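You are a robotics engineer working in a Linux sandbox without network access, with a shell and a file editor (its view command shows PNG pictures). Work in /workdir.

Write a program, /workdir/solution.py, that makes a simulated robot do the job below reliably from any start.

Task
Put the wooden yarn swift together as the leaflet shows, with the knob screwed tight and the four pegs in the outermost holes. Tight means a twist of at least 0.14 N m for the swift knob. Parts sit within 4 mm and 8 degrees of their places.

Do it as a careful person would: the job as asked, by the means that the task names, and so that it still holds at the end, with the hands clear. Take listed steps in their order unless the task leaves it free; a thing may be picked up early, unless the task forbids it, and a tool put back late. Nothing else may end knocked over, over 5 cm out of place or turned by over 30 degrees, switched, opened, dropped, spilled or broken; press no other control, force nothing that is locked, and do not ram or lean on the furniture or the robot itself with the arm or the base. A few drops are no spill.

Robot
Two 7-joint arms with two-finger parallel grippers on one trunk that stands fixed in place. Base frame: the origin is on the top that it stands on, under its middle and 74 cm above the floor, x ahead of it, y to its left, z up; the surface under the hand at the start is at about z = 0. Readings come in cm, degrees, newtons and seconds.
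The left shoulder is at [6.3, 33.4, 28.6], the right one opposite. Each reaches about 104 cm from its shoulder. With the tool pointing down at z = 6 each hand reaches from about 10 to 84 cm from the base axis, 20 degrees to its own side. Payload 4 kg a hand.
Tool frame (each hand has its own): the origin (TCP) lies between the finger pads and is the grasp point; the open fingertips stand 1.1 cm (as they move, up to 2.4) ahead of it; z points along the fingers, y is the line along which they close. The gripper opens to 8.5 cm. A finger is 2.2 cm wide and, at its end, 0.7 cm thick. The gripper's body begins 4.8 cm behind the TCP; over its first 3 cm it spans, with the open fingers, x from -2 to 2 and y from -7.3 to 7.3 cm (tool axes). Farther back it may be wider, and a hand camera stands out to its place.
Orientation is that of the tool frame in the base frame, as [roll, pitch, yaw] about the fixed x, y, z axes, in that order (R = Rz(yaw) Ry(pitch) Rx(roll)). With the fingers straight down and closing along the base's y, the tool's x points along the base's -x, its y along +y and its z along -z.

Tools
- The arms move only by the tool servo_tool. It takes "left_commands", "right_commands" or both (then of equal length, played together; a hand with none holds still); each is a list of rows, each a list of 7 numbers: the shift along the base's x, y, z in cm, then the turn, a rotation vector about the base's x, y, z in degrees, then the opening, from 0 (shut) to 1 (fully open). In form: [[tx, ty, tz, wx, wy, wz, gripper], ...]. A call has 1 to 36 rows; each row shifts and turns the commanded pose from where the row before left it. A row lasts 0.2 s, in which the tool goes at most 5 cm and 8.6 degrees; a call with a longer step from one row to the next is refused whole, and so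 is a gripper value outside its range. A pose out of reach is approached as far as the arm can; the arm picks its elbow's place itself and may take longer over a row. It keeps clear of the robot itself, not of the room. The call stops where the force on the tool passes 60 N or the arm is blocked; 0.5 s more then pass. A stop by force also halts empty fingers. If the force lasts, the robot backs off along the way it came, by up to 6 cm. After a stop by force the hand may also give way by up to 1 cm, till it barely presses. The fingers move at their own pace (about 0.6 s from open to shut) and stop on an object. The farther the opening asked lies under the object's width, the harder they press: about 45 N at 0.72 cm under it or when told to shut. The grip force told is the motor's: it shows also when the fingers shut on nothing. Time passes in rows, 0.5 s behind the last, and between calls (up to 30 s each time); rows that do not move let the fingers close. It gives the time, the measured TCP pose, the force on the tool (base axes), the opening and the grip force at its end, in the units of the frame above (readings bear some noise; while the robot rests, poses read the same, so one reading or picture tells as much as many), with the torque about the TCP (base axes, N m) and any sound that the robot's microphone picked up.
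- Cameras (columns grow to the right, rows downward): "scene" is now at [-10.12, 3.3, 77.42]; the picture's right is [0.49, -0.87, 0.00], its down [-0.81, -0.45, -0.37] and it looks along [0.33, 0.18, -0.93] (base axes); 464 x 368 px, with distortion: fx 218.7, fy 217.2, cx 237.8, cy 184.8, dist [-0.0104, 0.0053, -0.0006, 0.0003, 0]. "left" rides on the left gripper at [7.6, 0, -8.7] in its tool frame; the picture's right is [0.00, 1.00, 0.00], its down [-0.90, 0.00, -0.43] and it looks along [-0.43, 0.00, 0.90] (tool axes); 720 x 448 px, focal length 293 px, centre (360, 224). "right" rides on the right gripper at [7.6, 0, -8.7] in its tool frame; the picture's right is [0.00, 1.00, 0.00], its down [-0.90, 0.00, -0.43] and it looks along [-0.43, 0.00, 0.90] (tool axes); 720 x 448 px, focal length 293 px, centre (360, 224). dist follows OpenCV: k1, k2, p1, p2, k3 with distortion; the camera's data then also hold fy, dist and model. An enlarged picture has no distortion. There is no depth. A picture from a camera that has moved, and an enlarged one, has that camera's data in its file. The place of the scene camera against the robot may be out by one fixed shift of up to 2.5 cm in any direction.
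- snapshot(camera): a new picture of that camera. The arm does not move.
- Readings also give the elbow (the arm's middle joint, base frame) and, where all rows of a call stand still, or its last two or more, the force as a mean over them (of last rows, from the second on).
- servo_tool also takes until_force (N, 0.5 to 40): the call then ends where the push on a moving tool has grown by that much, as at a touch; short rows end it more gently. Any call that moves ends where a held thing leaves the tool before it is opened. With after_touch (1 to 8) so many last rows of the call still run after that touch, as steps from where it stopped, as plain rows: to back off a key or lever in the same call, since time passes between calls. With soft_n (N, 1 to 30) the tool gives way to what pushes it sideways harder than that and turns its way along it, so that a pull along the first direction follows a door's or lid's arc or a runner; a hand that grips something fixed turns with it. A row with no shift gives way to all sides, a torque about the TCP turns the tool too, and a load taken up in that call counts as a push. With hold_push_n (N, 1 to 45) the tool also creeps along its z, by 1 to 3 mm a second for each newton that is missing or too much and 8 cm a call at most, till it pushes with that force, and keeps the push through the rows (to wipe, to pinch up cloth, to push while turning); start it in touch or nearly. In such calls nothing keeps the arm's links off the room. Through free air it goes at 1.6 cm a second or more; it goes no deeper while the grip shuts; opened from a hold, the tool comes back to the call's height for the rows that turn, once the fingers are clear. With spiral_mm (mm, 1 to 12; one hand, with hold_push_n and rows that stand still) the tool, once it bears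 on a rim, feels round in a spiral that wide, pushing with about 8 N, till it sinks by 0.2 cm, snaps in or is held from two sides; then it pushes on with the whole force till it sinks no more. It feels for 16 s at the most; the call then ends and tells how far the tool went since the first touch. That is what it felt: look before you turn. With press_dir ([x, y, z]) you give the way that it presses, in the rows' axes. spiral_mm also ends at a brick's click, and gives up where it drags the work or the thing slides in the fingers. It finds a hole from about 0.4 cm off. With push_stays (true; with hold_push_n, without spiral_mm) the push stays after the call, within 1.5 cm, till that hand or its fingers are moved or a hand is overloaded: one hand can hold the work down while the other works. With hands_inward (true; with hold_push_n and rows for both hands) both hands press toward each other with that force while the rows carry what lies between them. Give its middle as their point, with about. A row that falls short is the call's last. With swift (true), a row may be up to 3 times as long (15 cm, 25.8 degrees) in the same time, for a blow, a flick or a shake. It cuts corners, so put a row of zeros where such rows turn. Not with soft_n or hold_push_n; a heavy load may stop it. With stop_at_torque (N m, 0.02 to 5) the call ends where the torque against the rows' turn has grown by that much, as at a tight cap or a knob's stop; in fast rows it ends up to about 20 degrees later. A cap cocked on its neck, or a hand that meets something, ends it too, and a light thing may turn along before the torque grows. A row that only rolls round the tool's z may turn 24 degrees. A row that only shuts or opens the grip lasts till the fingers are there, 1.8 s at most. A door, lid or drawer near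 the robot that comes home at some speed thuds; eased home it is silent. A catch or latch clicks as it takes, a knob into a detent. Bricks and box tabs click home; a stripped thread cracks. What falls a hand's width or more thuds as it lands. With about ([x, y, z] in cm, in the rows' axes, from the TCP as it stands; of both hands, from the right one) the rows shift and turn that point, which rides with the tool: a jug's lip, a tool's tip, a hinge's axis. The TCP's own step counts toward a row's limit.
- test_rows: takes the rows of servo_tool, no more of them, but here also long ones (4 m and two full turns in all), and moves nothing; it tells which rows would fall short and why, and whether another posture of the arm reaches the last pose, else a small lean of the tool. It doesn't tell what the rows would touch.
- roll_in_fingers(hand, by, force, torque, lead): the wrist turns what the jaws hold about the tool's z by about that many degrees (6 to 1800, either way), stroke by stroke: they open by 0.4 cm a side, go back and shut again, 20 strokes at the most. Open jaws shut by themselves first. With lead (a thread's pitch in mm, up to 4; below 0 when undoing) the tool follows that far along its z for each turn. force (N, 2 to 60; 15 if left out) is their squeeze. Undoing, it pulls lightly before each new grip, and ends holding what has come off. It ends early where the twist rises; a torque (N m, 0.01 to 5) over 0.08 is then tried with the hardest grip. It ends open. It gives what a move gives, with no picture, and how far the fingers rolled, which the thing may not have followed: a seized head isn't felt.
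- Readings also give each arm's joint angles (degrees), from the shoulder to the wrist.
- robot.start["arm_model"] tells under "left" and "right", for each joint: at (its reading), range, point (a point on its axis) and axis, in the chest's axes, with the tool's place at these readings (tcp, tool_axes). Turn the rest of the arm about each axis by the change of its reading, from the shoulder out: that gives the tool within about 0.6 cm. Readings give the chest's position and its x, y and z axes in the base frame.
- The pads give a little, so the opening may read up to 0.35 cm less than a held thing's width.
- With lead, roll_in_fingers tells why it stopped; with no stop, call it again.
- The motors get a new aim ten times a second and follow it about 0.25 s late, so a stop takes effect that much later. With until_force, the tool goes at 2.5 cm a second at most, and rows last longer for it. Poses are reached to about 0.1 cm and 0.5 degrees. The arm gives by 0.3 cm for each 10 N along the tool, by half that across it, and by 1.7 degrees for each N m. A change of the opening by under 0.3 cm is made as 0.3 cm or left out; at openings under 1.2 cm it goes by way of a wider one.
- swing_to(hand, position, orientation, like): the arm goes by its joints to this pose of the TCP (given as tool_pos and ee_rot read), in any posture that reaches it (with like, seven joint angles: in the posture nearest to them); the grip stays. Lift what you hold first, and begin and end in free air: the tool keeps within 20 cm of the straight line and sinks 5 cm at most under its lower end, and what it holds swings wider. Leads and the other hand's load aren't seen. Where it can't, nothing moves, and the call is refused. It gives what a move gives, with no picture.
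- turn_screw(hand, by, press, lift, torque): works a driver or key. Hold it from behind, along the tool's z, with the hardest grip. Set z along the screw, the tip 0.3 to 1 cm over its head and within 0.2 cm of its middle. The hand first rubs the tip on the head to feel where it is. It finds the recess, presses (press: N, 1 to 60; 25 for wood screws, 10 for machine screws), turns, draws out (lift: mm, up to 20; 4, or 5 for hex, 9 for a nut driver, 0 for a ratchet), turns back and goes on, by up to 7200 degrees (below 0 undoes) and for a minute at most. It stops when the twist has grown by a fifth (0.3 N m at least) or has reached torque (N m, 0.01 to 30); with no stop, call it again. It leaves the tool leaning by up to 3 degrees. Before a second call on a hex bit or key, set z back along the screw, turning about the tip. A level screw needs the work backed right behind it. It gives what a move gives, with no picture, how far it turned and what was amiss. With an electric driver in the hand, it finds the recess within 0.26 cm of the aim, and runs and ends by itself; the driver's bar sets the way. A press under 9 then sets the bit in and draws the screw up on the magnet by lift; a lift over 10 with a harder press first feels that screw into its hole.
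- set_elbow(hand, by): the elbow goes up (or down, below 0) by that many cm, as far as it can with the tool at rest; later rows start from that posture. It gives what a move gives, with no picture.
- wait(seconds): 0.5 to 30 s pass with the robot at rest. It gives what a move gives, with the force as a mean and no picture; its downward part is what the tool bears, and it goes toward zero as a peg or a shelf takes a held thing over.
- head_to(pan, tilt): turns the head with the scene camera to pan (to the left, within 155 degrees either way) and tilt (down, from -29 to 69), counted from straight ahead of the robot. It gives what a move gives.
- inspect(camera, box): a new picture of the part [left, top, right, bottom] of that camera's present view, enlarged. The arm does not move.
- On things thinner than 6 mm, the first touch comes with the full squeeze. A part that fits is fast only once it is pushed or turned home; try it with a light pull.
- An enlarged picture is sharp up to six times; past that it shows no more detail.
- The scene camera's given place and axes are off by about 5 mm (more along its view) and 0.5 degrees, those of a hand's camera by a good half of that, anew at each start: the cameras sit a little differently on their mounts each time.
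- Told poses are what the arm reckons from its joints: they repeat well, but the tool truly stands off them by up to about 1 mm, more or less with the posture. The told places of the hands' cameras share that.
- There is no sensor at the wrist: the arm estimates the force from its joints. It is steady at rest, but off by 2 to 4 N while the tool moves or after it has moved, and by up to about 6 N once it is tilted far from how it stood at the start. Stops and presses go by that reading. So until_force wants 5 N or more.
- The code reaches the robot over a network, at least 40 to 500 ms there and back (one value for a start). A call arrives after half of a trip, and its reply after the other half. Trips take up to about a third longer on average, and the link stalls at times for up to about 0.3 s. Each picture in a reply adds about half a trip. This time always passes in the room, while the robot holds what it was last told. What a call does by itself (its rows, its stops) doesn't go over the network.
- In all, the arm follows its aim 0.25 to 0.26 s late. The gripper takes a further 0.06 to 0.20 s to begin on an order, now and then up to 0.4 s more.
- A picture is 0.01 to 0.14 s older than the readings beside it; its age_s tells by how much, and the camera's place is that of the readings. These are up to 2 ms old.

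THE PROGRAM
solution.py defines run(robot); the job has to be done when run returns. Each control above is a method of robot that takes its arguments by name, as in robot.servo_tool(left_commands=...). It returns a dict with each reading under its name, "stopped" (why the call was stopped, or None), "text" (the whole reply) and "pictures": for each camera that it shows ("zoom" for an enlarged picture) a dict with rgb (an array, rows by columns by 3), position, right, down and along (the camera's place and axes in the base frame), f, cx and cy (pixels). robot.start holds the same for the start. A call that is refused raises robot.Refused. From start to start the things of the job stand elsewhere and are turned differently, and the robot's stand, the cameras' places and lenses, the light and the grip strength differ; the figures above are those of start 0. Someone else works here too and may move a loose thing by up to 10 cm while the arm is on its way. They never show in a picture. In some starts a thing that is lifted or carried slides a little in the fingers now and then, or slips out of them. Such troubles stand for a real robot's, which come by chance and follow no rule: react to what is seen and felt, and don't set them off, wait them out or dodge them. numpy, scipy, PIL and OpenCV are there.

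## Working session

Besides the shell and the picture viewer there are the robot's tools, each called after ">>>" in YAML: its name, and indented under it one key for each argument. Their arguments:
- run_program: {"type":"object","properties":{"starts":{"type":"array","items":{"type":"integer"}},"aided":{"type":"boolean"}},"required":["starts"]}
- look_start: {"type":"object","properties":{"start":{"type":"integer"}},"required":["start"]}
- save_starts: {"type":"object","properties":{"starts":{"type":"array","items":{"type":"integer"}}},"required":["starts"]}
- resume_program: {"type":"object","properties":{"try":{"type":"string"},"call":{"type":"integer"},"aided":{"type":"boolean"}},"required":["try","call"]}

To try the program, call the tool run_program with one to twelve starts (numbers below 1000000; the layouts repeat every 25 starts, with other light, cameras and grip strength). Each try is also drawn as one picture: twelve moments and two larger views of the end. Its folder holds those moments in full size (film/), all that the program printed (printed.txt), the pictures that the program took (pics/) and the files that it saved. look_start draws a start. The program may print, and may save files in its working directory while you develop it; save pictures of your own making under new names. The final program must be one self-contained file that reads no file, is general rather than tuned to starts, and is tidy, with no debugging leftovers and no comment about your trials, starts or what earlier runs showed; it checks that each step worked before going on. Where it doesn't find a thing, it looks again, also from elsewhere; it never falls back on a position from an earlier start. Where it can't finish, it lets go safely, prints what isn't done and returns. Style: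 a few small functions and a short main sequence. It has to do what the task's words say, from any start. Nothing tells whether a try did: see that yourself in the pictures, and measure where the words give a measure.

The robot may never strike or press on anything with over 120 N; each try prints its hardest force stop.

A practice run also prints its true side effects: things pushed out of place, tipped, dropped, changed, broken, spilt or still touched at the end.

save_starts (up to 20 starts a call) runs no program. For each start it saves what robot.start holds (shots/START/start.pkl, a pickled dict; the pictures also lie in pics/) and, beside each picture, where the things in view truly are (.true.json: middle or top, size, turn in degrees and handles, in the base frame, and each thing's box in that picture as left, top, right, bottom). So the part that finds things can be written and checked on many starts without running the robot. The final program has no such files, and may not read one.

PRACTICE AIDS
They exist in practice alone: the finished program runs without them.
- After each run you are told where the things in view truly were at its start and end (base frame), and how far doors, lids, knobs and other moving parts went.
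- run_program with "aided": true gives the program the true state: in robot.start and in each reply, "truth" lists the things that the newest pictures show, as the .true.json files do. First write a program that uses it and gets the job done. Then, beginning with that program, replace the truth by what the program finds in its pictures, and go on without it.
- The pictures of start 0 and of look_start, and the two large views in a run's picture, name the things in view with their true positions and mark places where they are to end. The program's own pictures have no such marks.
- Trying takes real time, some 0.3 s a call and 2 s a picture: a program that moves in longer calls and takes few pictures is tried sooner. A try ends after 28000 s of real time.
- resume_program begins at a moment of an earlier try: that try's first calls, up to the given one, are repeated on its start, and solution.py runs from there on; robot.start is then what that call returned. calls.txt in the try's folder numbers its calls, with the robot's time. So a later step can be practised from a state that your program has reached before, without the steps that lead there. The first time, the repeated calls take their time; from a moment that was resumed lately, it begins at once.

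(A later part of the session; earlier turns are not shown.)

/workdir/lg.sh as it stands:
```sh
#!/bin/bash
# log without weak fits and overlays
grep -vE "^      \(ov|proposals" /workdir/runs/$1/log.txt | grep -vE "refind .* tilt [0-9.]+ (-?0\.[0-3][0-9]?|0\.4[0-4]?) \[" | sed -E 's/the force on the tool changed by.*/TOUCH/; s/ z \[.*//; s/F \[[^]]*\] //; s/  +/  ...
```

>>> resume_program:
  try: "029_start6"
  call: 71
  aided: true

```text
start 6: the program ran to its end; ended at 293 s after 123 calls; force stops 0; side effects: none; picture: runs/036_start6/film.png
truly, at the start (base frame, cm): swift foot middle [16.3, 18.5, 3.9], turned -91.0 degrees; cross foot middle [18.5, 44.5, 1.9], turned 5.0 degrees; swift arm middle [17.8, 51.5, 1.7], turned 5.0 degrees; swift arm middle [17.2, 58.1, 1.7], turned 5.0 degrees; wooden collar middle [7.9, -11.8, 3.2], turned -95.0 degrees; nylon washer middle [8.3, -19.8, 3.2], turned -95.0 degrees; yarn peg middle [20.4, -12.8, 5.6], turned -95.0 degrees; yarn peg middle [25.9, -13.3, 5.6], turned -95.0 degrees; yarn peg middle [19.7, -20.8, 5.6], turned -95.0 degrees; yarn peg middle [25.2, -21.2, 5.6], turned -95.0 degrees; swift knob middle [14.4, -12.8, 3.0], turned -95.0 degrees; yarn swift leaflet middle [53.2, 14.4, 13.3], turned -94.0 degrees; peg rack board middle [16.1, -16.5, 1.5], turned -95.0 degrees; long parts board middle [17.9, 51.1, 0.4], turned -85.0 degrees
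truly, at the end (base frame, cm): swift foot middle [17.9, 15.6, 3.9], turned -90.0 degrees; cross foot middle [17.9, 15.6, 1.1], turned 0.0 degrees; swift arm middle [17.8, 51.5, 1.7], turned 5.0 degrees; swift arm middle [17.2, 58.1, 1.7], turned 5.0 degrees; wooden collar middle [6.5, -2.5, 1.1], turned 133.0 degrees; nylon washer middle [8.3, -19.8, 3.2], turned -95.0 degrees; yarn peg middle [20.4, -12.8, 5.6], turned -95.0 degrees; yarn peg middle [25.9, -13.3, 5.6], turned -95.0 degrees; yarn peg middle [19.7, -20.8, 5.6], turned -95.0 degrees; yarn peg middle [25.2, -21.2, 5.6], turned -95.0 degrees; swift knob middle [14.4, -12.8, 3.0], turned -95.0 degrees; long parts board middle [17.9, 51.1, 0.4], turned -85.0 degrees; peg rack board middle [16.1, -16.5, 1.5], turned -95.0 degrees; yellow t-shirt middle [52.1, -42.2, -0.1], its own corners (two of the hem, then the upper outer ends) [[28.9, -25.9, 0.2], [28.9, -59.2, 0.2], [63.3, -60.4, -8.7], [63.6, -17.3, 0.3]], the middle of its top edge [72.4, -42.5, 0.2], 100% lying open
collar: right hand: the collar slipped out
collar: the collar is not where it was expected
collar: right hand: out of reach
```

```bash
cd /workdir; ./lg.sh 036_start6 260| awk '/DROPPING/{n++} n>=1' | grep -vE "^ \. l " | cut -c1-230 | awk '/unreach/{u++; if(u>6) next} {print}' | head -70
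```

```text
 DROPPING collar
 . r servo 165.2 [16.85 5.56 15.43] q [ 24. 63. -69. 86. 23. 81. 105.] w 0.0 ('heard', 'thud')
TROUBLE right hand: the collar slipped out
 . r servo 168.3 [ 26.95 -26.06 22.04] q [-36. 46. -95. 115. 32. 89. 131.] w 0.0 
 . r swing 169.2 [ 27.02 -25.98 22.02] q [-35. 46. -94. 115. 32. 89. 131.] w 0.0 
 . r servo 175.4 [24.46 11.03 23.01] q [ 23. 48. -66. 80. 23. 77. 86.] w 8.52 
 . r servo 176.9 [27.57 18.97 23.01] q [ 35. 55. -61. 58. 26. 87. 88.] w 8.52 
 . r servo 180.9 [ 27.07 -26.04 22.03] q [-36. 45. -94. 115. 32. 88. 133.] w 8.52 
 . r swing 181.8 [ 27.08 -26. 22.04] q [-36. 45. -94. 115. 32. 88. 133.] w 8.52 
NOT SEATED
 . r servo 185.7 [24.44 11.06 23.06] q [ 23. 47. -65. 79. 22. 77. 86.] w 8.52 
 . r servo 187.2 [27.43 19.01 23. ] q [ 35. 55. -60. 58. 25. 86. 88.] w 8.52 
 refind cross foot [17.98 15.63 0.01] yaw -0.0 tilt 0.0 0.69 [0.19 0.03 0.01] | true [17.9, 15.6, 3.9] yaw -90.0 tilt 0
 . r servo 192.1 [ 27. -26.02 22.05] q [-36. 44. -92. 115. 31. 88. 134.] w 8.52 
 . r swing 193.0 [ 27. -26.02 22.05] q [-36. 44. -92. 115. 31. 88. 134.] w 8.52 
== collar
 . r servo 194.9 [ 27.51 -15.99 23.04] q [-19. 42. -84. 106. 26. 84. 121.] w 8.52 
 . r servo 196.4 [30.5 -7.91 22.94] q [ -3. 46. -77. 94. 28. 87. 117.] w 8.52 
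 . r servo 198.0 [22. -6.98 23.01] q [ -1. 41. -80. 104. 23. 79. 109.] w 8.52 
 refind collar [ 6.65 -2.38 0. ] yaw -0.0 tilt 0.0 0.75 [-0.01 0.01 0. ] | true [6.5, -2.5, 1.1] yaw 133.0 tilt 0
 refind collar [ 6.98 -2.59 0.8 ] yaw -0.0 tilt 0.0 0.6 [-0.08 0.03 -0. ] | true [6.5, -2.5, 1.1] yaw 133.0 tilt 0
 refind collar [ 6.56 -2.42 -0.04] yaw 0.0 tilt 1.6 0.74 [-0.08 -0.04 -0.04] | true [6.5, -2.5, 1.1] yaw 133.0 tilt 0
 refind peg [ 25.93 -13.2 0.5 ] yaw 0.0 tilt 0.0 0.64 [-0.03 -0.01 -0. ] | true [25.9, -13.3, 5.6] yaw -95.0 tilt 0
 refind peg [ 25.26 -21.17 0.5 ] yaw 0.0 tilt 0.0 0.75 [0. 0.02 0. ] | true [25.2, -21.2, 5.6] yaw -95.0 tilt 0
 refind peg [ 19.77 -20.73 0.5 ] yaw -0.0 tilt 0.0 0.71 [ 0.01 0.06 -0. ] | true [19.7, -20.8, 5.6] yaw -95.0 tilt 0
 refind peg [ 20.46 -12.73 0.5 ] yaw -0.0 tilt 0.0 0.69 [-0. 0.06 -0. ] | true [20.4, -12.8, 5.6] yaw -95.0 tilt 0
 unreachable [ 7.17 -1.85 2.75] right hand would fall short: row 3 (row 3: the arm would meet the robot's body; short by 7.3 cm and 0.0 degrees; no clear posture reaches the last pose from here)
 unreachable [ 7.29 -2.01 2.75] right hand would fall short: row 3 (row 3: the arm would meet the robot's body; short by 3.6 cm and 0.0 degrees; no clear posture reaches the last pose from here)
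 unreachable [ 7.02 -1.74 2.75] right hand would fall short: row 3 (row 3: the arm would meet the robot's body; short by 8.2 cm and 0.0 degrees; no clear posture reaches the last pose from here)
 unreachable [ 7.36 -2.19 2.75] right hand would fall short: row 3 (row 3: the arm would meet the robot's body; short by 2.7 cm and 0.0 degrees; no clear posture reaches the last pose from here; it does with the tool turned by [5.
 unreachable [ 6.84 -1.66 2.75] right hand would fall short: row 3 (row 3: the arm would meet the robot's body; short by 9.3 cm and 0.0 degrees; no clear posture reaches the last pose from here)
 grip collar heading 0 lean 37 fitting_grips 0.5
 . r servo 208.0 [ 7.37 -2.43 7.2 ] q [ 18. 59. -61. 121. 22. 41. 92.] w 5.33 
TROUBLE the collar is not where it was expected
 . r servo 209.7 [ 7.44 -2.42 7.26] q [ 18. 58. -61. 121. 22. 40. 92.] w 7.12 
 . r servo 211.0 [ 7.42 -2.39 11.26] q [ 15. 55. -66. 120. 19. 46. 92.] w 7.12 
 . r servo 214.1 [ 27.03 -26.01 21.99] q [-36. 46. -94. 115. 32. 89. 131.] w 7.12 
 . r swing 215.0 [ 27.03 -26. 21.98] q [-35. 46. -94. 115. 32. 89. 131.] w 7.12 
 . r servo 220.9 [24.53 11.09 23.04] q [ 23. 48. -66. 80. 23. 77. 86.] w 8.52 
 . r servo 222.5 [27.51 18.95 22.93] q [ 35. 55. -61. 58. 26. 87. 88.] w 8.52 
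 . r servo 226.4 [ 27.01 -26.02 22.04] q [-36. 44. -93. 115. 32. 88. 133.] w 8.52 
 . r swing 227.4 [ 27.02 -26.03 22.04] q [-36. 44. -93. 115. 32. 88. 133.] w 8.52 
NOT SEATED
 . r servo 231.1 [24.49 11.07 23. ] q [ 24. 48. -64. 79. 22. 78. 86.] w 8.52 
 . r servo 232.7 [27.49 18.96 22.94] q [ 35. 55. -60. 58. 25. 86. 89.] w 8.52 
 refind cross foot [18.01 15.68 0.01] yaw -0.4 tilt 0.0 0.71 [0.04 0.05 0.01] | true [17.9, 15.6, 3.9] yaw -90.0 tilt 0
 . r servo 237.7 [ 26.97 -26.05 22.07] q [-36. 43. -92. 115. 31. 87. 135.] w 8.52 
 . r swing 238.6 [ 27.03 -25.95 22.05] q [-36. 44. -92. 115. 31. 88. 134.] w 8.52 
== collar
 . r servo 240.5 [ 27.48 -16.02 22.95] q [-19. 42. -84. 106. 26. 84. 121.] w 8.52 
 . r servo 242.3 [30.52 -8.02 23.01] q [ -3. 46. -77. 93. 28. 87. 118.] w 8.52 
 . r servo 243.8 [21.98 -7.02 23. ] q [ -1. 41. -80. 104. 23. 79. 109.] w 8.52 
 refind collar [ 6.65 -2.39 0. ] yaw -0.0 tilt 0.0 0.76 [0.08 0.08 0. ] | true [6.5, -2.5, 1.1] yaw 133.0 tilt 0
 refind collar [ 6.97 -2.6 0.8 ] yaw -0.0 tilt 0.0 0.6 [-0.01 0.1 -0. ] | true [6.5, -2.5, 1.1] yaw 133.0 tilt 0
 refind collar [ 6.63 -2.39 0.03] yaw -0.0 tilt 1.5 0.76 [-0.02 0. 0.03] | true [6.5, -2.5, 1.1] yaw 133.0 tilt 0
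 refind peg [ 25.26 -21.18 0.5 ] yaw 0.0 tilt 0.0 0.75 [-0.01 -0.02 -0. ] | true [25.2, -21.2, 5.6] yaw -95.0 tilt 0
 refind peg [ 25.93 -13.2 0.5 ] yaw 0.0 tilt 0.0 0.67 [ 0.06 -0.04 -0. ] | true [25.9, -13.3, 5.6] yaw -95.0 tilt 0
 refind peg [ 20.45 -12.73 0.5 ] yaw 0.0 tilt 0.0 0.64 [-0.02 0.03 -0. ] | true [20.4, -12.8, 5.6] yaw -95.0 tilt 0
 refind peg [ 19.77 -20.74 0.5 ] yaw 0.0 tilt 0.0 0.71 [0. 0.12 0. ] | true [19.7, -20.8, 5.6] yaw -95.0 tilt 0
 unreachable [ 7.17 -1.87 2.75] right hand would fall short: row 3 (row 3: the arm would meet the robot's body; short by 7.3 cm and 0.0 degrees; no clear posture reaches the last pose from here)
 grip collar heading 0 lean 37 fitting_grips 0.5
 . r servo 255.3 [ 7.33 -2.47 7.19] q [ 18. 59. -61. 121. 22. 40. 92.] w 5.33 
 refind collar [ 6.64 -2.43 0. ] yaw -0.0 tilt 0.0 0.45 [-0.01 -0.04 0. ] | true [6.5, -2.5, 1.1] yaw 133.0 tilt 0
 . r servo 256.8 [ 7.38 -2.4 6.8 ] q [ 18. 59. -61. 121. 23. 40. 92.] w 5.33 
 . r servo 258.4 [ 7.4 -2.41 5.89] q [ 18. 60. -59. 121. 24. 39. 92.] w 5.33 ('right hand out of reach, approached as far as the arm can', "row 4 (row 4: the arm would meet the robot's body; short by 0.4 cm and 0.0 degrees)")
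TROUBLE right hand: out of reach
 . r servo 259.4 [ 7.41 -2.41 5.89] q [ 18. 60. -59. 121. 24. 39. 92.] w 7.12 
 . r servo 260.7 [ 7.45 -2.41 9.86] q [ 16. 56. -65. 120. 20. 44. 92.] w 7.12 
 . r servo 263.8 [ 27.01 -25.99 22.01] q [-36. 46. -94. 115. 32. 89. 131.] w 7.12 
 . r swing 264.7 [ 27.01 -26. 22. ] q [-36. 46. -94. 115. 32. 89. 131.] w 7.12 
```

```bash
cd /workdir; grep -A1 "refind collar \[ 6.64 -2.43" runs/036_start6/log.txt | tail -1; cp runs/036_start6/$(grep -A1 "refind collar \[ 6.64 -2.43" runs/036_start6/log.txt | tail -1 | tr -d ' ()').jpg pics/a.jpg
```

```text
      (ov032)
```

```bash
cd /workdir && wc -l src/*.py && cat build.sh && cat res.sh && cat exp.py && cat src/a_base.py src/a_dev.py
```

```text
   84 src/a_base.py
   28 src/a_dev.py
  118 src/b_view.py
  304 src/c_shapes.py
  190 src/d_hand.py
   51 src/e_plan.py
  496 src/f_job.py
 1271 total
#!/bin/bash
cd /workdir
if [ "$1" = final ]; then cat src/*.py | grep -v '# DEV$' | cat -s | python3 -c "
import sys,re
s=sys.stdin.read()
s=re.sub(r'\n\n(?=(def |class |@dataclass|# -----))','\n\n\n',s)
s=re.sub(r'watch\((self\.robot\.\w+\(.*?\))\)\[',r'\1[',s)
print(s.rstrip())" > solution.py
else cat src/*.py $1 > solution.py; fi
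python3 -m py_compile solution.py
#!/bin/bash
cd /workdir; (python3 mkres.py "$1" "$2"; cat resume.py exp.py) > e.py; head -1 e.py; ./build.sh e.py

def run(robot):
    bench = resume(robot)
    global TRIES
    TRIES = 3
    DROPS.update({'collar': [6], 'washer': [5], 'lower arm': [14], 'upper arm': [8]})
    for step in STEPS[len(bench.done):6]:
        try: bench.see_to(step)
        except Trouble as trouble: note('GAVE UP', trouble); bench.let_go(); break
"""Puts the tabletop yarn swift together.  Lengths are in cm, angles in degrees, all in the base frame."""
import re
from contextlib import suppress
from dataclasses import dataclass
from functools import lru_cache

import cv2
import numpy as np
from scipy.ndimage import grey_erosion
from scipy.optimize import least_squares
from scipy.spatial.transform import Rotation

UP = np.array([0., 0., 1.])


class Trouble(Exception):
    """A step did not go as it should."""


def toward(heading):
    return np.array([np.cos(np.radians(heading)), np.sin(np.radians(heading)), 0.])


def bearing(vector):
    return np.degrees(np.arctan2(vector[1], vector[0]))


def wrap(angle, period=360):
    return (angle + period / 2) % period - period / 2


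def at_height(point, z):
    return np.array([point[0], point[1], z], float)


def turn(rotvec):
    return Rotation.from_rotvec(rotvec, degrees=True).as_matrix()


def attitude(heading, lean):
    """The tool pointing down, its wrist leaning toward the heading and its camera on the far side."""
    return turn([0, 0, heading]) @ turn([0, lean, 0]) @ np.diag([-1., 1., -1.])


@dataclass
class Pose:
    at: np.ndarray
    axes: np.ndarray

    def place(self, points):
        return self.at + np.asarray(points, float) @ self.axes.T

    def local(self, points):
        return (np.asarray(points, float) - self.at) @ self.axes

    def __matmul__(self, other):
        return Pose(self.place(other.at), self.axes @ other.axes)

    def inverse(self):
        return Pose(self.local(np.zeros(3)), self.axes.T)

    def shifted(self, by):
        return Pose(self.at + by, self.axes)

    def turned(self, rotvec):
        """Turned about its own axes."""
        return Pose(self.at, self.axes @ turn(rotvec))

    @property
    def yaw(self):
        return bearing(self.axes[:, 0])

    @property
    def tilt(self):
        return np.degrees(np.arccos(np.clip(self.axes[2, 2], -1, 1)))


def spin_between(start, end):
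    return Rotation.from_matrix(end.axes @ start.axes.T).as_rotvec(degrees=True)


def level(at, yaw=0.):
    return Pose(np.array(at, float), turn([0, 0, yaw]))


LOG = open('log.txt', 'w') if 'NOLOG' not in globals() else None  # DEV
np.set_printoptions(precision=2, suppress=True, linewidth=220)  # DEV
TRUTH = []  # DEV
def note(*a): LOG and print(*a, file=LOG, flush=True)  # DEV
def trail(h, tag=''): note('      .', h.side[0], tag[:5], h.reply['clock'], h.reading('tool_pos'), 'q', np.rint(h.reading('joint angles')), 'F', h.reading('wrist_force'), 'w', h.reading('width'), h.reply['stopped'] or '', *[(k, v) for k, v in h.reply.items() if 'out of' in k or 'sound' in k or 'hear' in k])  # DEV
def watch(r): TRUTH[:] = r.get('truth') or []; return r  # DEV
def true(name, pose): ts = [t for t in TRUTH if name.split()[-1] in t['name']]; return '' if not ts else '| true %s yaw %s tilt %s z %s' % tuple(min(ts, key=lambda t: np.linalg.norm(pose.at[:2] - t['centre'][:2]))[k] for k in ('centre', 'yaw', 'tilt', 'foot_top_z'))  # DEV
def tell(tag, part, pose, *a): note(tag, part.name, pose.at, 'yaw %.1f tilt %.1f' % (pose.yaw, pose.tilt), *[np.round(v, 2) for v in a], true(part.name, pose))  # DEV
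SHOTS = []  # DEV
def overlay(part, views, guess, slack, pose):  # DEV
    if LOG is None: return  # DEV
    import pickle  # DEV
    n = len(SHOTS); SHOTS.append(0); ims = []  # DEV
    for view in views:  # DEV
        im = np.ascontiguousarray(view.picture['rgb'][..., ::-1]); ims.append(im)  # DEV
        for p in view.pixel(pose.place(part.edges(pose.local(view.eye))[:, :3])):  # DEV
            if abs(p).max() < 3000: cv2.circle(im, tuple(np.int32(np.rint(p * 16)).tolist()), 10, (255, 255, 0), -1, cv2.LINE_AA, 4)  # DEV
    cv2.imwrite('ov%03d.jpg' % n, np.vstack([cv2.resize(im, (720, 448)) for im in ims])); note('      (ov%03d)' % n)  # DEV
    pickle.dump((part.name, [({**v.picture, 'rgb': cv2.imencode('.jpg', v.picture['rgb'], [1, 97])[1]}, v.mount, v.cast) for v in views], guess.at, guess.axes, slack, pose.at, pose.axes, list(TRUTH)), open('ov%03d.pkl' % n, 'wb'))  # DEV
DROPS = {}  # DEV  part name -> rows of carrying after which the fingers open
def drop_hook(hand, rows):  # DEV
    if hand.load is None or hand.load.name not in DROPS: return rows  # DEV
    n = DROPS[hand.load.name].pop(0)  # DEV
    if n >= len(rows): DROPS[hand.load.name].insert(0, n - len(rows)); return rows  # DEV
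    if not DROPS[hand.load.name]: del DROPS[hand.load.name]  # DEV
    note('   DROPPING', hand.load.name); g = min(1, (hand.reading('width') + 1.) / 8.5)  # DEV
    return rows[:n] + [r[:6] + [float(g)] for r in (rows[n:n + 2] + [[0.] * 7] * 3)] + [[0.] * 7] * 5  # DEV
```

```bash
cd /workdir && cat src/f_job.py
```

```text
# ---------------------------------------------------------------- gripping and fitting

# How far a fit may shift (x, y, z) and turn (about x, y, z) a part from its guess.
FLAT = [.25, .25, .03, .1, .1, 1.5]
ASKEW = [.4, .4, .5, 2, 6, 1.5]
NEAR = [.5, .5, .03, .1, .1, 1.5]
HELD = [.5, .08, .4, .3, 3, .3]
HELD_PEG = [.2, .08, .6, .3, 1.5, .3]


def tips_at(point, heading, lean):
    """The tool with the lowest corner of its fingertips at the point's height and its pads round that spot."""
    above = 2.3 * np.cos(np.radians(lean)) + 1.1 * abs(np.sin(np.radians(lean)))
    return tool(point + lean / 50 * toward(heading) + above * UP, heading, lean)


def headings(first, spread=90):
    return sorted(range(int(first) - spread, int(first) + spread + 1, 15), key=lambda heading: abs(heading - first))


def span(part):
    """The width between the fingers that hold it; the foot is held by its stud."""
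    return STUD.width if part is FOOT else part.width


def fitting_grips(part, pose):
    """The grips from which a part can be fitted, the best first, as (its pose turned to suit, the tool's pose)."""
    if isinstance(part, Lying):
        if pose.at[2] < .5 and pose.tilt < 3:
            pose = level(at_height(pose.at, 0), pose.yaw)
            yield pose, tips_at(pose.place([max(.7, part.length / 2 - 1), 0, .15]), pose.yaw, 50)
    elif part is FOOT:
        pose = level(pose.at, wrap(pose.yaw + 90, 180) - 90)
        for lean in 0, 15:
            yield from ((pose, tips_at(pose.at + 5.1 * UP, heading, lean)) for heading in headings(45))
    elif isinstance(part, Bar):
        for turned in sorted((pose, pose.turned([0, 0, 180])), key=lambda p: abs(p.yaw - 20)):
            if abs(turned.yaw) < 120:
                yield turned, tool(turned.place([3.8 + part.width / 4, 0, 0]) + 2.85 * UP, turned.yaw, 22)
    else:
        tips = {COLLAR: .25, WASHER: -.45 if pose.at[2] > 2.5 else .1, KNOB: .4, PEG: 6.}[part]
        for lean in {KNOB: [0], PEG: [15, 25]}.get(part, [37, 25, 15]):
            for heading in headings(10 if part is KNOB else 45, 120):
                yield pose.turned([0, 0, heading - pose.yaw]), tips_at(pose.at + tips * UP, heading, lean)


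def other_grips(part, pose):
    """Grips that only serve to lay a part elsewhere."""
    if isinstance(part, Lying):
        for lean in 0, 20, -20, 35:
            for along in 0, .3, -.25:
                for heading in pose.yaw, pose.yaw + 180:
                    yield pose, tips_at(pose.place([along * part.length, 0, .15]), heading, lean)
    elif part in (COLLAR, WASHER, KNOB):
        for lean in 0, 15, 25, 37, -15:
            for heading in headings(10, 180):
                yield pose.turned([0, 0, heading - pose.yaw]), tips_at(pose.at + .2 * UP, heading, lean)


def peck(hand, goal, tries=14):
    """Lowers the load gently to the goal; where it catches, it is lifted a little and tried beside that spot."""
    for k in range(tries):
        aim = goal.shifted(.035 * np.sqrt(k) * toward(137.5 * k))
        if k:
            hand.carry(Pose(at_height(aim.at, hand.load_pose().at[2] + .3), aim.axes))
        if not hand.carry(aim, step=.1, touch=5):
            note('   pecks', k)  # DEV
            return True
    return False


def set_down(hand, pose):
    hand.carry(pose.shifted((2.2 if hand.load is PEG else 1) * UP), step=2)
    if hand.load is PEG:
        peck(hand, pose.shifted(.2 * UP))
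    else:
        hand.carry(pose.shifted(-.1 * UP), step=.2, touch=10)
    hand.release()


def line_up(hand, mark, pose, height, aside):
    """Holds the load beside the mark it goes to and measures both in one picture; returns it and the mark's pose."""
    hand.carry(pose.shifted(height * UP + aside))
    view = hand.look((hand.load_pose().place(hand.load.height / 2 * UP) + pose.place(mark.height * UP)) / 2)
    hand.held = view.tool.inverse() @ sight(hand.load, view, view.tool @ hand.held, HELD_PEG if hand.load is PEG else HELD)
    return view, level(at_height(sight(mark, view, pose, [.4, .4, .02, .1, .1, .1]).at, pose.at[2]), pose.yaw)


def spot(part, views, heights, askew=False, taken=()):
    """The poses in which the views show such a part resting at one of the heights, the surest first."""
    yaws = [0] if isinstance(part, Round) else range(-90, 90, 2) if isinstance(part, Bar) else range(-180, 180, 5)
    stances = [level([0, 0, z], yaw) for z in heights for yaw in yaws]
    eye = np.mean([view.eye for view in views], 0)
    proposals = search(part, views, eye, 28, stances, 3 if isinstance(part, Bar) else 6, taken)
    note('   proposals', part.name, [(round(float(s), 2), p.at) for s, p in proposals])  # DEV
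    found = []
    for guess in [guess for score, guess in proposals if score > max(.15, .6 * proposals[0][0])]:
        ray = guess.at + part.height * UP - eye
        slid = [guess.shifted(ray / ray[2] * (z - guess.at[2])) for z in heights if abs(z - guess.at[2]) < 2.3]
        flat = best(refind(part, views, pose, FLAT) for pose in slid)
        if flat[0] < .25:
            continue
        if isinstance(part, Lying):
            flat = best([flat, refind(part, views, flat[1].turned([0, 0, 180]), NEAR)])
        tilted = refind(part, views, flat[1], ASKEW) if askew else flat
        found.append(tilted if tilted[0] > flat[0] + .06 else flat)
    return [pose for score, pose in sorted(found, key=lambda fit: -fit[0]) if score > SURE + .08 * isinstance(part, Lying)]


# ---------------------------------------------------------------- the job

@dataclass(eq=False)
class Step:
    """A part, and its place in the swift's frame, whose x runs along the foot."""
    part: object
    place: Pose


STEPS = [Step(FOOT, level([0, 0, 0])), Step(CROSS_FOOT, level([0, 0, 0], 90)),
         Step(COLLAR, level([0, 0, 2.2])), Step(WASHER, level([0, 0, 4.4])),
         Step(LOWER_ARM, level([0, 0, 4.9])), Step(UPPER_ARM, level([0, 0, 4.9], 90)), Step(KNOB, level([0, 0, 6.8])),
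         *(Step(PEG, level(PEG_REACH * toward(angle) + 5.1 * UP)) for angle in (180, -90, 90, 0))]
MATE = {CROSS_FOOT: FOOT, UPPER_ARM: LOWER_ARM}
TRIES = 5
MIDDLE, RACK = (26, 15, -10), (29, -12, 15)
ZONES = {'left': [(28, 50, 18), (27, 33, 0), MIDDLE, (36, 42, 0)],
         'right': [RACK, MIDDLE, (22, 0, 30), (14, 15, -20), (22, 24, -20)]}
LAID_OUT = {FOOT: [0], COLLAR: [2.1, 0], WASHER: [2.9, 2.1, 0], KNOB: [2.1, 0], PEG: [.5]}
LEDGES = [0, .8, 2.2, 4.4, 6.7]


class Bench:
    """The two hands, and what is known of the things on the mat."""

    def __init__(self, robot):
        self.left, self.right = Hand(robot, 'left'), Hand(robot, 'right')
        self.leaflet = self.site = self.swift = self.source = None
        self.done, self.spare_pegs, self.views = [], [], []
        self.astray = set()

    def hand_for(self, part):
        return self.left if part in (CROSS_FOOT, LOWER_ARM, UPPER_ARM) else self.right

    def look_round(self):
        """Checks the cameras, finds the leaflet and picks the site where the swift's arms have the most room."""
        for hand in self.left, self.right:
            hand.move(Pose(at_height(hand.pose.at, 39), hand.pose.axes))
        for hand in self.left, self.right:
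            hand.swing(UNFOLD[hand.side])
        views = self.left.survey()
        self.left.rest()
        views += self.right.survey()
        score, self.leaflet = search(LEAFLET, views, [42, 15], 36, [level([0, 0, 0], a) for a in range(-45, 45)])[0]
        tell('found', LEAFLET, self.leaflet, score)  # DEV
        gap = room(self.leaflet, np.array([26., 15.5, 5.]))
        self.site = self.swift = level([np.clip(gap + 4, 16, 18), 15.5, 0], -90)

    def find(self, part):
        """Looks over one stretch after another for loose parts of that kind; yields (the shape it lies in, its pose)."""
        hand, astray = self.hand_for(part), part in self.astray
        fitted = [(self.swift @ step.place).at for step in self.done]
        heights = set(LAID_OUT.get(part, [.8, 0]) + ([0, 2.1] if part is PEG else LEDGES) * astray)
        for zone in [MIDDLE] * (part is FOOT) + ZONES[hand.side]:
            self.views = hand.look_over(*zone, count=2 + astray)
            found = spot(part, self.views, heights, astray and part is not PEG, fitted)
            if part is PEG:
                found.sort(key=lambda pose: pose.at[2] < 1.5)
            if zone is RACK:
                self.spare_pegs = found if part is PEG else spot(PEG, self.views, LAID_OUT[PEG])
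            yield from ((part, pose) for pose in found if right_way_up(part, self.views, pose))
            if astray and part in FALLEN:
                yield from ((FALLEN[part], pose) for pose in spot(FALLEN[part], self.views, [0, 1, 2.1, 6.7], True, fitted))

    def obstacles(self, taken):
        """Points on the leaflet and on the parts other than the one at that pose."""
        face = [[LEAFLET.slope * z, y, z] for z in range(0, 27, 2) for y in range(-21, 22, 2)]
        things = [(step.part, self.swift @ step.place) for step in self.done] + [(PEG, pose) for pose in self.spare_pegs]
        return np.vstack([self.leaflet.place(face)] + [pose.place(part.bulk()) for part, pose in things
                                                       if np.linalg.norm((pose.at - taken.at)[:2]) > 1])

    def clutter(self, part, pose):
        """Points on the wooden things, such as the rack, that stand round a small part on the mat."""
        spots = grid(at_height(pose.at, 2.1), 12, .4)
        wooden = np.mean([looks(view.colours(spots), 'tan') for view in self.views], 0) > .6
        wooden = cv2.morphologyEx(np.uint8(wooden), cv2.MORPH_OPEN, np.ones((3, 3))) > 0
        own = np.abs(pose.local(spots))[..., :2] < np.array([getattr(part, 'length', part.width), part.width]) / 2 + .9
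        return spots[wooden & ~own.all(-1) & (pose.at[2] < 1.6)]

    def choose_grip(self, part, pose, grips, margin):
        """The first grip that is that far clear of things and in reach, as (the part's pose, the tool's, the opening)."""
        hand, points = self.hand_for(part), self.obstacles(pose)
        if hand is self.right and part is not FOOT:
            points = np.vstack([points, self.clutter(part, pose)])
        opening = span(part) + (1.8 if margin > .4 else .8)
        for pose, goal in grips(part, pose):
            if min(clearance(goal.shifted(z * UP), opening, points) for z in (0, 2, 4, 6)) > margin:
                if hand.reaches(*hand.route(goal)):
                    return pose, goal, opening

    def take(self, part, pose, grips, margin=.5):
        """Takes a part with the first of the grips that will do; tells whether there was one."""
        hand, grip = self.hand_for(part), self.choose_grip(part, pose, grips, margin)
        if not grip:
            return False
        pose, goal, hand.opening = grip
        note('   grip', part.name, 'heading %.0f lean %.0f' % (heading_of(goal), 180 - goal.tilt), grips.__name__, margin)  # DEV
        hand.travel(goal.shifted(4.5 * UP))
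        view, fallen = hand.look(), isinstance(part, Lying)
        guess = refind(part, [view, view] + self.views, pose, ASKEW)[1] if pose.tilt > 1 or fallen and pose.at[2] else pose
        self.source = sight(part, view, guess, NEAR)
        goal = self.source @ pose.inverse() @ goal
        hand.move(goal.shifted(4 * UP))
        if hand.move(goal.shifted(-.5 * fallen * UP), step=.4, touch=8) and hand.pose.at[2] > goal.at[2] + .6:
            raise Trouble(f'the fingers met something above the {part.name}')
        if fallen:
            hand.move(hand.measured().shifted(.2 * UP))
        if abs(hand.grip(0) - span(part)) > .5:
            raise Trouble(f'the fingers missed the {part.name}')
        hand.take_hold(part, self.source)
        return True

    def free_spot(self, part):
        """A bare place on the mat from which the part in the right hand can be taken up for fitting."""
        def bare(at):
            return max(looks(view.colours(grid(at, 5, .5)), 'green').mean() for view in self.views)

        spots = [self.site.at + [x, y, 0] for x, y in ((11.5, -11.5), (14, -15), (17, -20), (20, -27))]
        for at in sorted(spots, key=lambda at: -min(bare(at), .9)):
            for pose in (level(at, yaw) for yaw in ((-60, -45, -75, -30) if isinstance(part, Lying) else (10, -20, -50))):
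                there = self.right.tool_for(pose)
                if clearance(there, span(part) + 1.8, self.obstacles(pose)) > .3 and self.right.reaches(*self.right.route(there)):
                    if self.choose_grip(part, pose, fitting_grips, .5):
                        return pose
        raise Trouble(f'there is no room to lay the {part.name} down')

    def lay_aside(self, part):
        """Takes the part in the right hand to a free spot; returns its pose there."""
        self.right.move(self.right.pose.shifted(2 * UP), step=1)
        pose = self.free_spot(part)
        self.right.travel(self.right.tool_for(pose.shifted(2 * UP)))
        set_down(self.right, pose)
        return pose

    def pick_up(self, part, seen=None):
        """Takes a part so that it can be fitted, if need be by way of a free spot; returns the hand."""
        hand = self.hand_for(part)
        for shape, pose in [(part, seen)] if seen else self.find(part):
            if self.take(shape, pose, fitting_grips):
                break
            if any(self.take(shape, pose, other_grips, margin) for margin in (.5, .2, -.3)):
                if self.take(shape, self.lay_aside(shape), fitting_grips):
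                    break
        else:
            raise Trouble(f'no {part.name} is seen where it can be gripped')
        if shape is FALLEN[PEG]:
            hand.load, hand.held = PEG, hand.held @ shape.frame
            self.source = self.source @ shape.frame
            self.roll_upright(hand)
        elif shape is not part:
            self.tip_over(hand)
            raise Trouble(f'the {part.name} lay on its side')
        return hand

    def roll_upright(self, hand):
        """Half a turn of the slanting tool about its own axis brings a lying peg's tenon down."""
        high, way = Pose(at_height(hand.pose.at, 27), hand.pose.axes), np.sign(heading_of(hand.pose) - SEAM + 180)
        hand.move(high, *(high.turned([0, 0, way * angle]) for angle in (90, 180)))

    def tip_over(self, hand):
        """Turns a ring that lay on its side most of the way up and lets it drop flat."""
        pose = self.free_spot(hand.load).shifted(5 * UP)
        hand.travel(hand.tool_for(pose))
        hand.carry(pose.turned([0, -60, 0]))
        hand.move(hand.pose.shifted(-8 * UP), step=.3, touch=6)
        hand.release()

    def place_foot(self, step, seen):
        """Lifts the foot by its stud to the site."""
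        self.pick_up(FOOT, seen)
        self.right.carry(self.source.shifted(.8 * UP), step=1)
        set_down(self.right, self.site)
        self.swift = self.site

    def thread_on(self, step, seen):
        """Takes a part to the stud and lowers it on to its seat."""
        part, place = step.part, self.swift @ step.place
        hand = self.pick_up(part, seen)
        if isinstance(part, Bar):
            yaw, aside = place.yaw, 3.6 * toward(place.yaw + 90)
            hand.carry(*plan_carry(part, hand.load_pose(), level(place.at + aside, yaw), self.leaflet))
        else:
            yaw, aside = 0, 3.2 * toward(0)
            hand.travel(hand.tool_for(level(at_height(place.at + aside, CARRY_HEIGHT), yaw)))
        seat, recess = place.at[2], part.height / 2 * (part in MATE)
        for _ in range(3):
            view, base = line_up(hand, STUD, level(at_height(place.at, 0), yaw), STUD.height + 2, aside)
            if part in MATE:
                mate = sight(MATE[part], view, level(at_height(base.at, seat), yaw - 90), [.03, .03, .03, .1, .1, 2], True)
                base = level(base.at, mate.yaw + 90)
            hand.carry(base.shifted((STUD.height + 1.5) * UP), step=1.5)
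            hand.carry(base.shifted((STUD.height + .4 - recess) * UP), step=1.5)
            if peck(hand, base.shifted(max(STUD.height - 1.6 - recess, seat + .1) * UP)):
                if not hand.carry(base.shifted(min(seat + 2.6, hand.load_pose().at[2]) * UP), step=.3, touch=8):
                    hand.carry(base.shifted((seat - .1) * UP), step=.15, touch=8)
            note('   left %.2f' % (hand.load_pose().at[2] - seat))  # DEV
            if hand.load_pose().at[2] < seat + .7:
                return hand.release()
            hand.carry(base.shifted((STUD.height + 2) * UP), step=1)
        raise Trouble(f'the {part.name} does not go on')

    def start_knob(self):
        """Sets the knob on the stud's tip, gripped from straight above."""
        hand, base, aside = self.pick_up(KNOB), level(self.swift.at, 45), 1.8 * toward(45)
        hand.travel(hand.tool_for(base.shifted(11 * UP + aside)))
        base = line_up(hand, STUD, base, STUD.height + 1.5, aside)[1]
        hand.held = Pose(hand.held.at, hand.pose.axes.T @ base.axes)
        for z in 1., .4:
            hand.carry(base.shifted((STUD.height + z) * UP))
        for _ in range(3):
            if hand.load_pose().at[2] > STUD.height + .15:
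                hand.carry(base.shifted((STUD.height - 1) * UP), step=.08, touch=5)
        note('   knob touch', hand.load_pose().at)  # DEV
        hand.load = None

    def screw_knob(self, step, seen):
        """Screws the knob down while the left fingertips keep the foot from turning along."""
        hand, other = self.right, self.left
        if seen:
            hand.opening = KNOB.width + 1.8
            hand.travel(tips_at(seen.at + 4 * UP, 45, 0))
            hand.move(tips_at(seen.at + .4 * UP, 45, 0), step=.5, touch=10)
        else:
            self.start_knob()
        axes = attitude(self.swift.yaw + 110, 42)
        brace = Pose(self.swift.place([-11.5, 2.45, 1.8]) - axes @ [1.1, .7, 2.4], axes)
        before = brace.shifted(2 * toward(self.swift.yaw + 110) + UP)
        other.opening = 0
        other.travel(before)
        other.move(brace, step=.5)
        stopped = ''
        for _ in range(6):
            stopped = stopped or hand.call('roll_in_fingers', hand=hand.side, by=1800, force=20, torque=.25, lead=1.25)
        note('   roll', hand.reply.get('fingers rolled'), stopped)  # DEV
        hand.pose, hand.opening = hand.measured(), KNOB.width + 1.8
        hand.move(hand.pose.shifted(6 * UP), step=1)
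        other.move(before)
        other.rest()
        hand.move(hand.pose.shifted(4 * UP))
        hand.swing(tool([22, 8, 22], 20, 10))
        if 'rose to the torque' not in stopped:
            raise Trouble(stopped or 'it does not get tight')

    def insert_peg(self, step, seen):
        """Takes a peg to its hole; a peg that misses tips the loose arm and meets its stop early."""
        self.right.clear_height = 20.5
        hand, place = self.pick_up(PEG, seen), self.swift @ step.place
        hand.move(hand.pose.shifted(2.5 * UP), step=1)
        beyond = place.at[0] < self.swift.at[0] - 9 or place.at[1] > self.swift.at[1] + 9
        height, points = max(CARRY_HEIGHT, hand.load_pose().at[2]), self.obstacles(place)
        over_mat, over_hub = (at_height(self.swift.at + by, height) for by in ([8, -11, 0], 0))
        about = 180 if hand.held.axes[0, 2] < 0 else 0  # a peg picked up from lying is held with the camera underneath
        for heading in headings(np.interp(place.at[1], [15, 33], [30, -60]) + about, 105):
            hole, aside = level(place.at + PEG.tenon * UP, heading), 2 * toward(heading)
            way = [level(over_mat, hand.load_pose().yaw)] + [level(over_hub, heading)] * int(beyond)
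            path = [hand.tool_for(pose) for pose in (*way, hole.shifted(3 * UP + aside))]
            low = hand.tool_for(hole.shifted(-3 * UP))
            if min(clearance(p, 3.4, points) for p in (path[-1], low)) > .7 and hand.reaches(*hand.route(*path), low):
                break
        else:
            raise Trouble('the hole is out of reach')
        hand.travel(*path)
        for k in range(10):
            hole = line_up(hand, PEG_HOLE, hole, 1.5, aside)[1]
            aim = hole.shifted(.06 * np.sqrt(max(0, k - 1)) * toward(137.5 * k))
            for z in 1., .35:
                hand.carry(aim.shifted(z * UP), step=1)
            note('   peg aim error', 10 * (hand.load_pose().at - aim.at)[:2])  # DEV
            hand.carry(aim.shifted(-2.4 * UP), step=.12, touch=5)
            note('   peg depth %.2f' % hand.load_pose().at[2], 10 * (hand.load_pose().at - aim.at)[:2])  # DEV
            if hand.load_pose().at[2] < hole.at[2] - 2.1:
                hand.carry(aim.shifted(-PEG.tenon * UP), step=.3)
                return hand.release()
            hand.carry(aim.shifted(1.5 * UP), step=.5)
        raise Trouble('the peg does not go in')

    def look_at_place(self, step):
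        """The pose of the step's part if it is at or just over its place, and whether it sits there."""
        part, place = step.part, self.swift @ step.place
        hand = self.hand_for(part)
        views = hand.look_over(*(MIDDLE if part is not PEG else (max(place.at[0] + 5, 14), min(place.at[1], 24), -20)))
        hand.rest()
        slack = {PEG: [.5, .5, .3, 4, 4, .1], FOOT: NEAR}.get(part, [.4, .4, .7, .3, .3, 3 if isinstance(part, Bar) else .1])
        score, pose = refind(part, views, place, slack)
        if score < SURE:
            return None, False
        proud, limit, yaw = pose.at[2] - place.at[2], .55, self.swift.yaw
        if part is KNOB:
            arm = refind(UPPER_ARM, views, self.swift @ level([0, 0, 4.9], 90), [.4, .4, .3, .1, .1, 4])[1]
            proud, limit, yaw = proud - (arm.at[2] - 4.9), .25, arm.yaw - 90
        elif isinstance(part, Bar):
            yaw = pose.yaw - step.place.yaw
        elif part is PEG:
            yaw += wrap(bearing(pose.at - self.swift.at) - bearing(place.at - self.swift.at))
        note('   proud %.2f tilt %.1f' % (proud, pose.tilt))  # DEV
        seated = proud < limit and pose.tilt < 5
        if seated:
            self.swift = level(self.swift.at if part is PEG else at_height(pose.at, 0), yaw)
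        return pose, seated

    def find_swift(self):
        """Finds the swift anew by its uppermost bar; while it has no arms, it is taken back to the site."""
        top = [step for step in self.done if isinstance(step.part, Bar)][-1]
        for zone in ZONES['right'][1:]:
            views = self.right.look_over(*zone)
            fit = refind(top.part, views, self.swift @ top.place, NEAR)
            poses = [fit[1]] if fit[0] > SURE else spot(top.part, views, [top.place.at[2]])
            if poses:
                break
        else:
            raise Trouble('the swift is nowhere to be seen')
        pose = min(poses, key=lambda pose: np.linalg.norm(pose.at - self.swift.at))
        turned = wrap(pose.yaw - self.swift.yaw, 90 if top.part in MATE else 180)
        self.swift = level(at_height(pose.at, 0), self.swift.yaw + turned)
        away = self.site.inverse() @ self.swift
        if top.part in (FOOT, CROSS_FOOT) and (np.linalg.norm(away.at) > 2 or abs(away.yaw) > 8):
            self.attempt(STEPS[0], self.swift)
        self.right.rest()

    def put_back(self, hand):
        if hand is self.left:
            hand.carry(*plan_carry(hand.load, hand.load_pose(), self.source, self.leaflet))
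        elif hand.load is not FOOT:
            hand.travel(hand.tool_for(self.source.shifted(3 * UP)))
        set_down(hand, self.source)

    def let_go(self):
        """Puts back what is still held, or else sets it down where it is, and takes the hands away."""
        for hand in self.right, self.left:
            with suppress(Trouble):
                if hand.load:
                    self.put_back(hand)
            with suppress(Trouble):
                if hand.load:
                    hand.move(hand.pose.shifted(-hand.load_pose().at[2] * UP), step=.5, touch=8)
            with suppress(Trouble):
                if hand.load or hand.pose.at[2] < hand.clear_height - 1:
                    hand.release()
                hand.rest()

    def attempt(self, step, seen):
        """One go at a step; `seen` is the part's pose if it is known. Tells whether all went smoothly."""
        fit = {FOOT: self.place_foot, KNOB: self.screw_knob, PEG: self.insert_peg}.get(step.part, self.thread_on)
        note('==', step.part.name)  # DEV
        try:
            fit(step, seen)
        except Trouble as trouble:
            print(f'{step.part.name}: {trouble}')
            note('TROUBLE', trouble)  # DEV
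            self.let_go()
            return False
        return True

    def see_to(self, step):
        """Gets a part to its place, trying again until a look shows it sitting there."""
        seen = None
        for _ in range(TRIES):
            smooth = self.attempt(step, seen)
            seen, seated = self.look_at_place(step)
            if seated and (smooth or step.part is not KNOB):
                return self.done.append(step)
            note('NOT SEATED')  # DEV
            self.astray.add(step.part)
            if self.done:
                self.find_swift()
        raise Trouble(f'the {step.part.name} is not in its place')

    def check_pegs(self):
        """Puts in again any peg that has not stayed in its hole."""
        for step in self.done[-4:-1]:
            if not self.look_at_place(step)[1]:
                self.done.remove(step)
                self.see_to(step)


def run(robot):
    bench = Bench(robot)
    try:
        bench.look_round()
        for step in STEPS:
            bench.see_to(step)
        bench.check_pegs()
        print('The swift is together.')
    except Trouble as trouble:
        bench.let_go()
        print(f'Stopped: {trouble}. Not done:', ', '.join(step.part.name for step in STEPS if step not in bench.done))
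```

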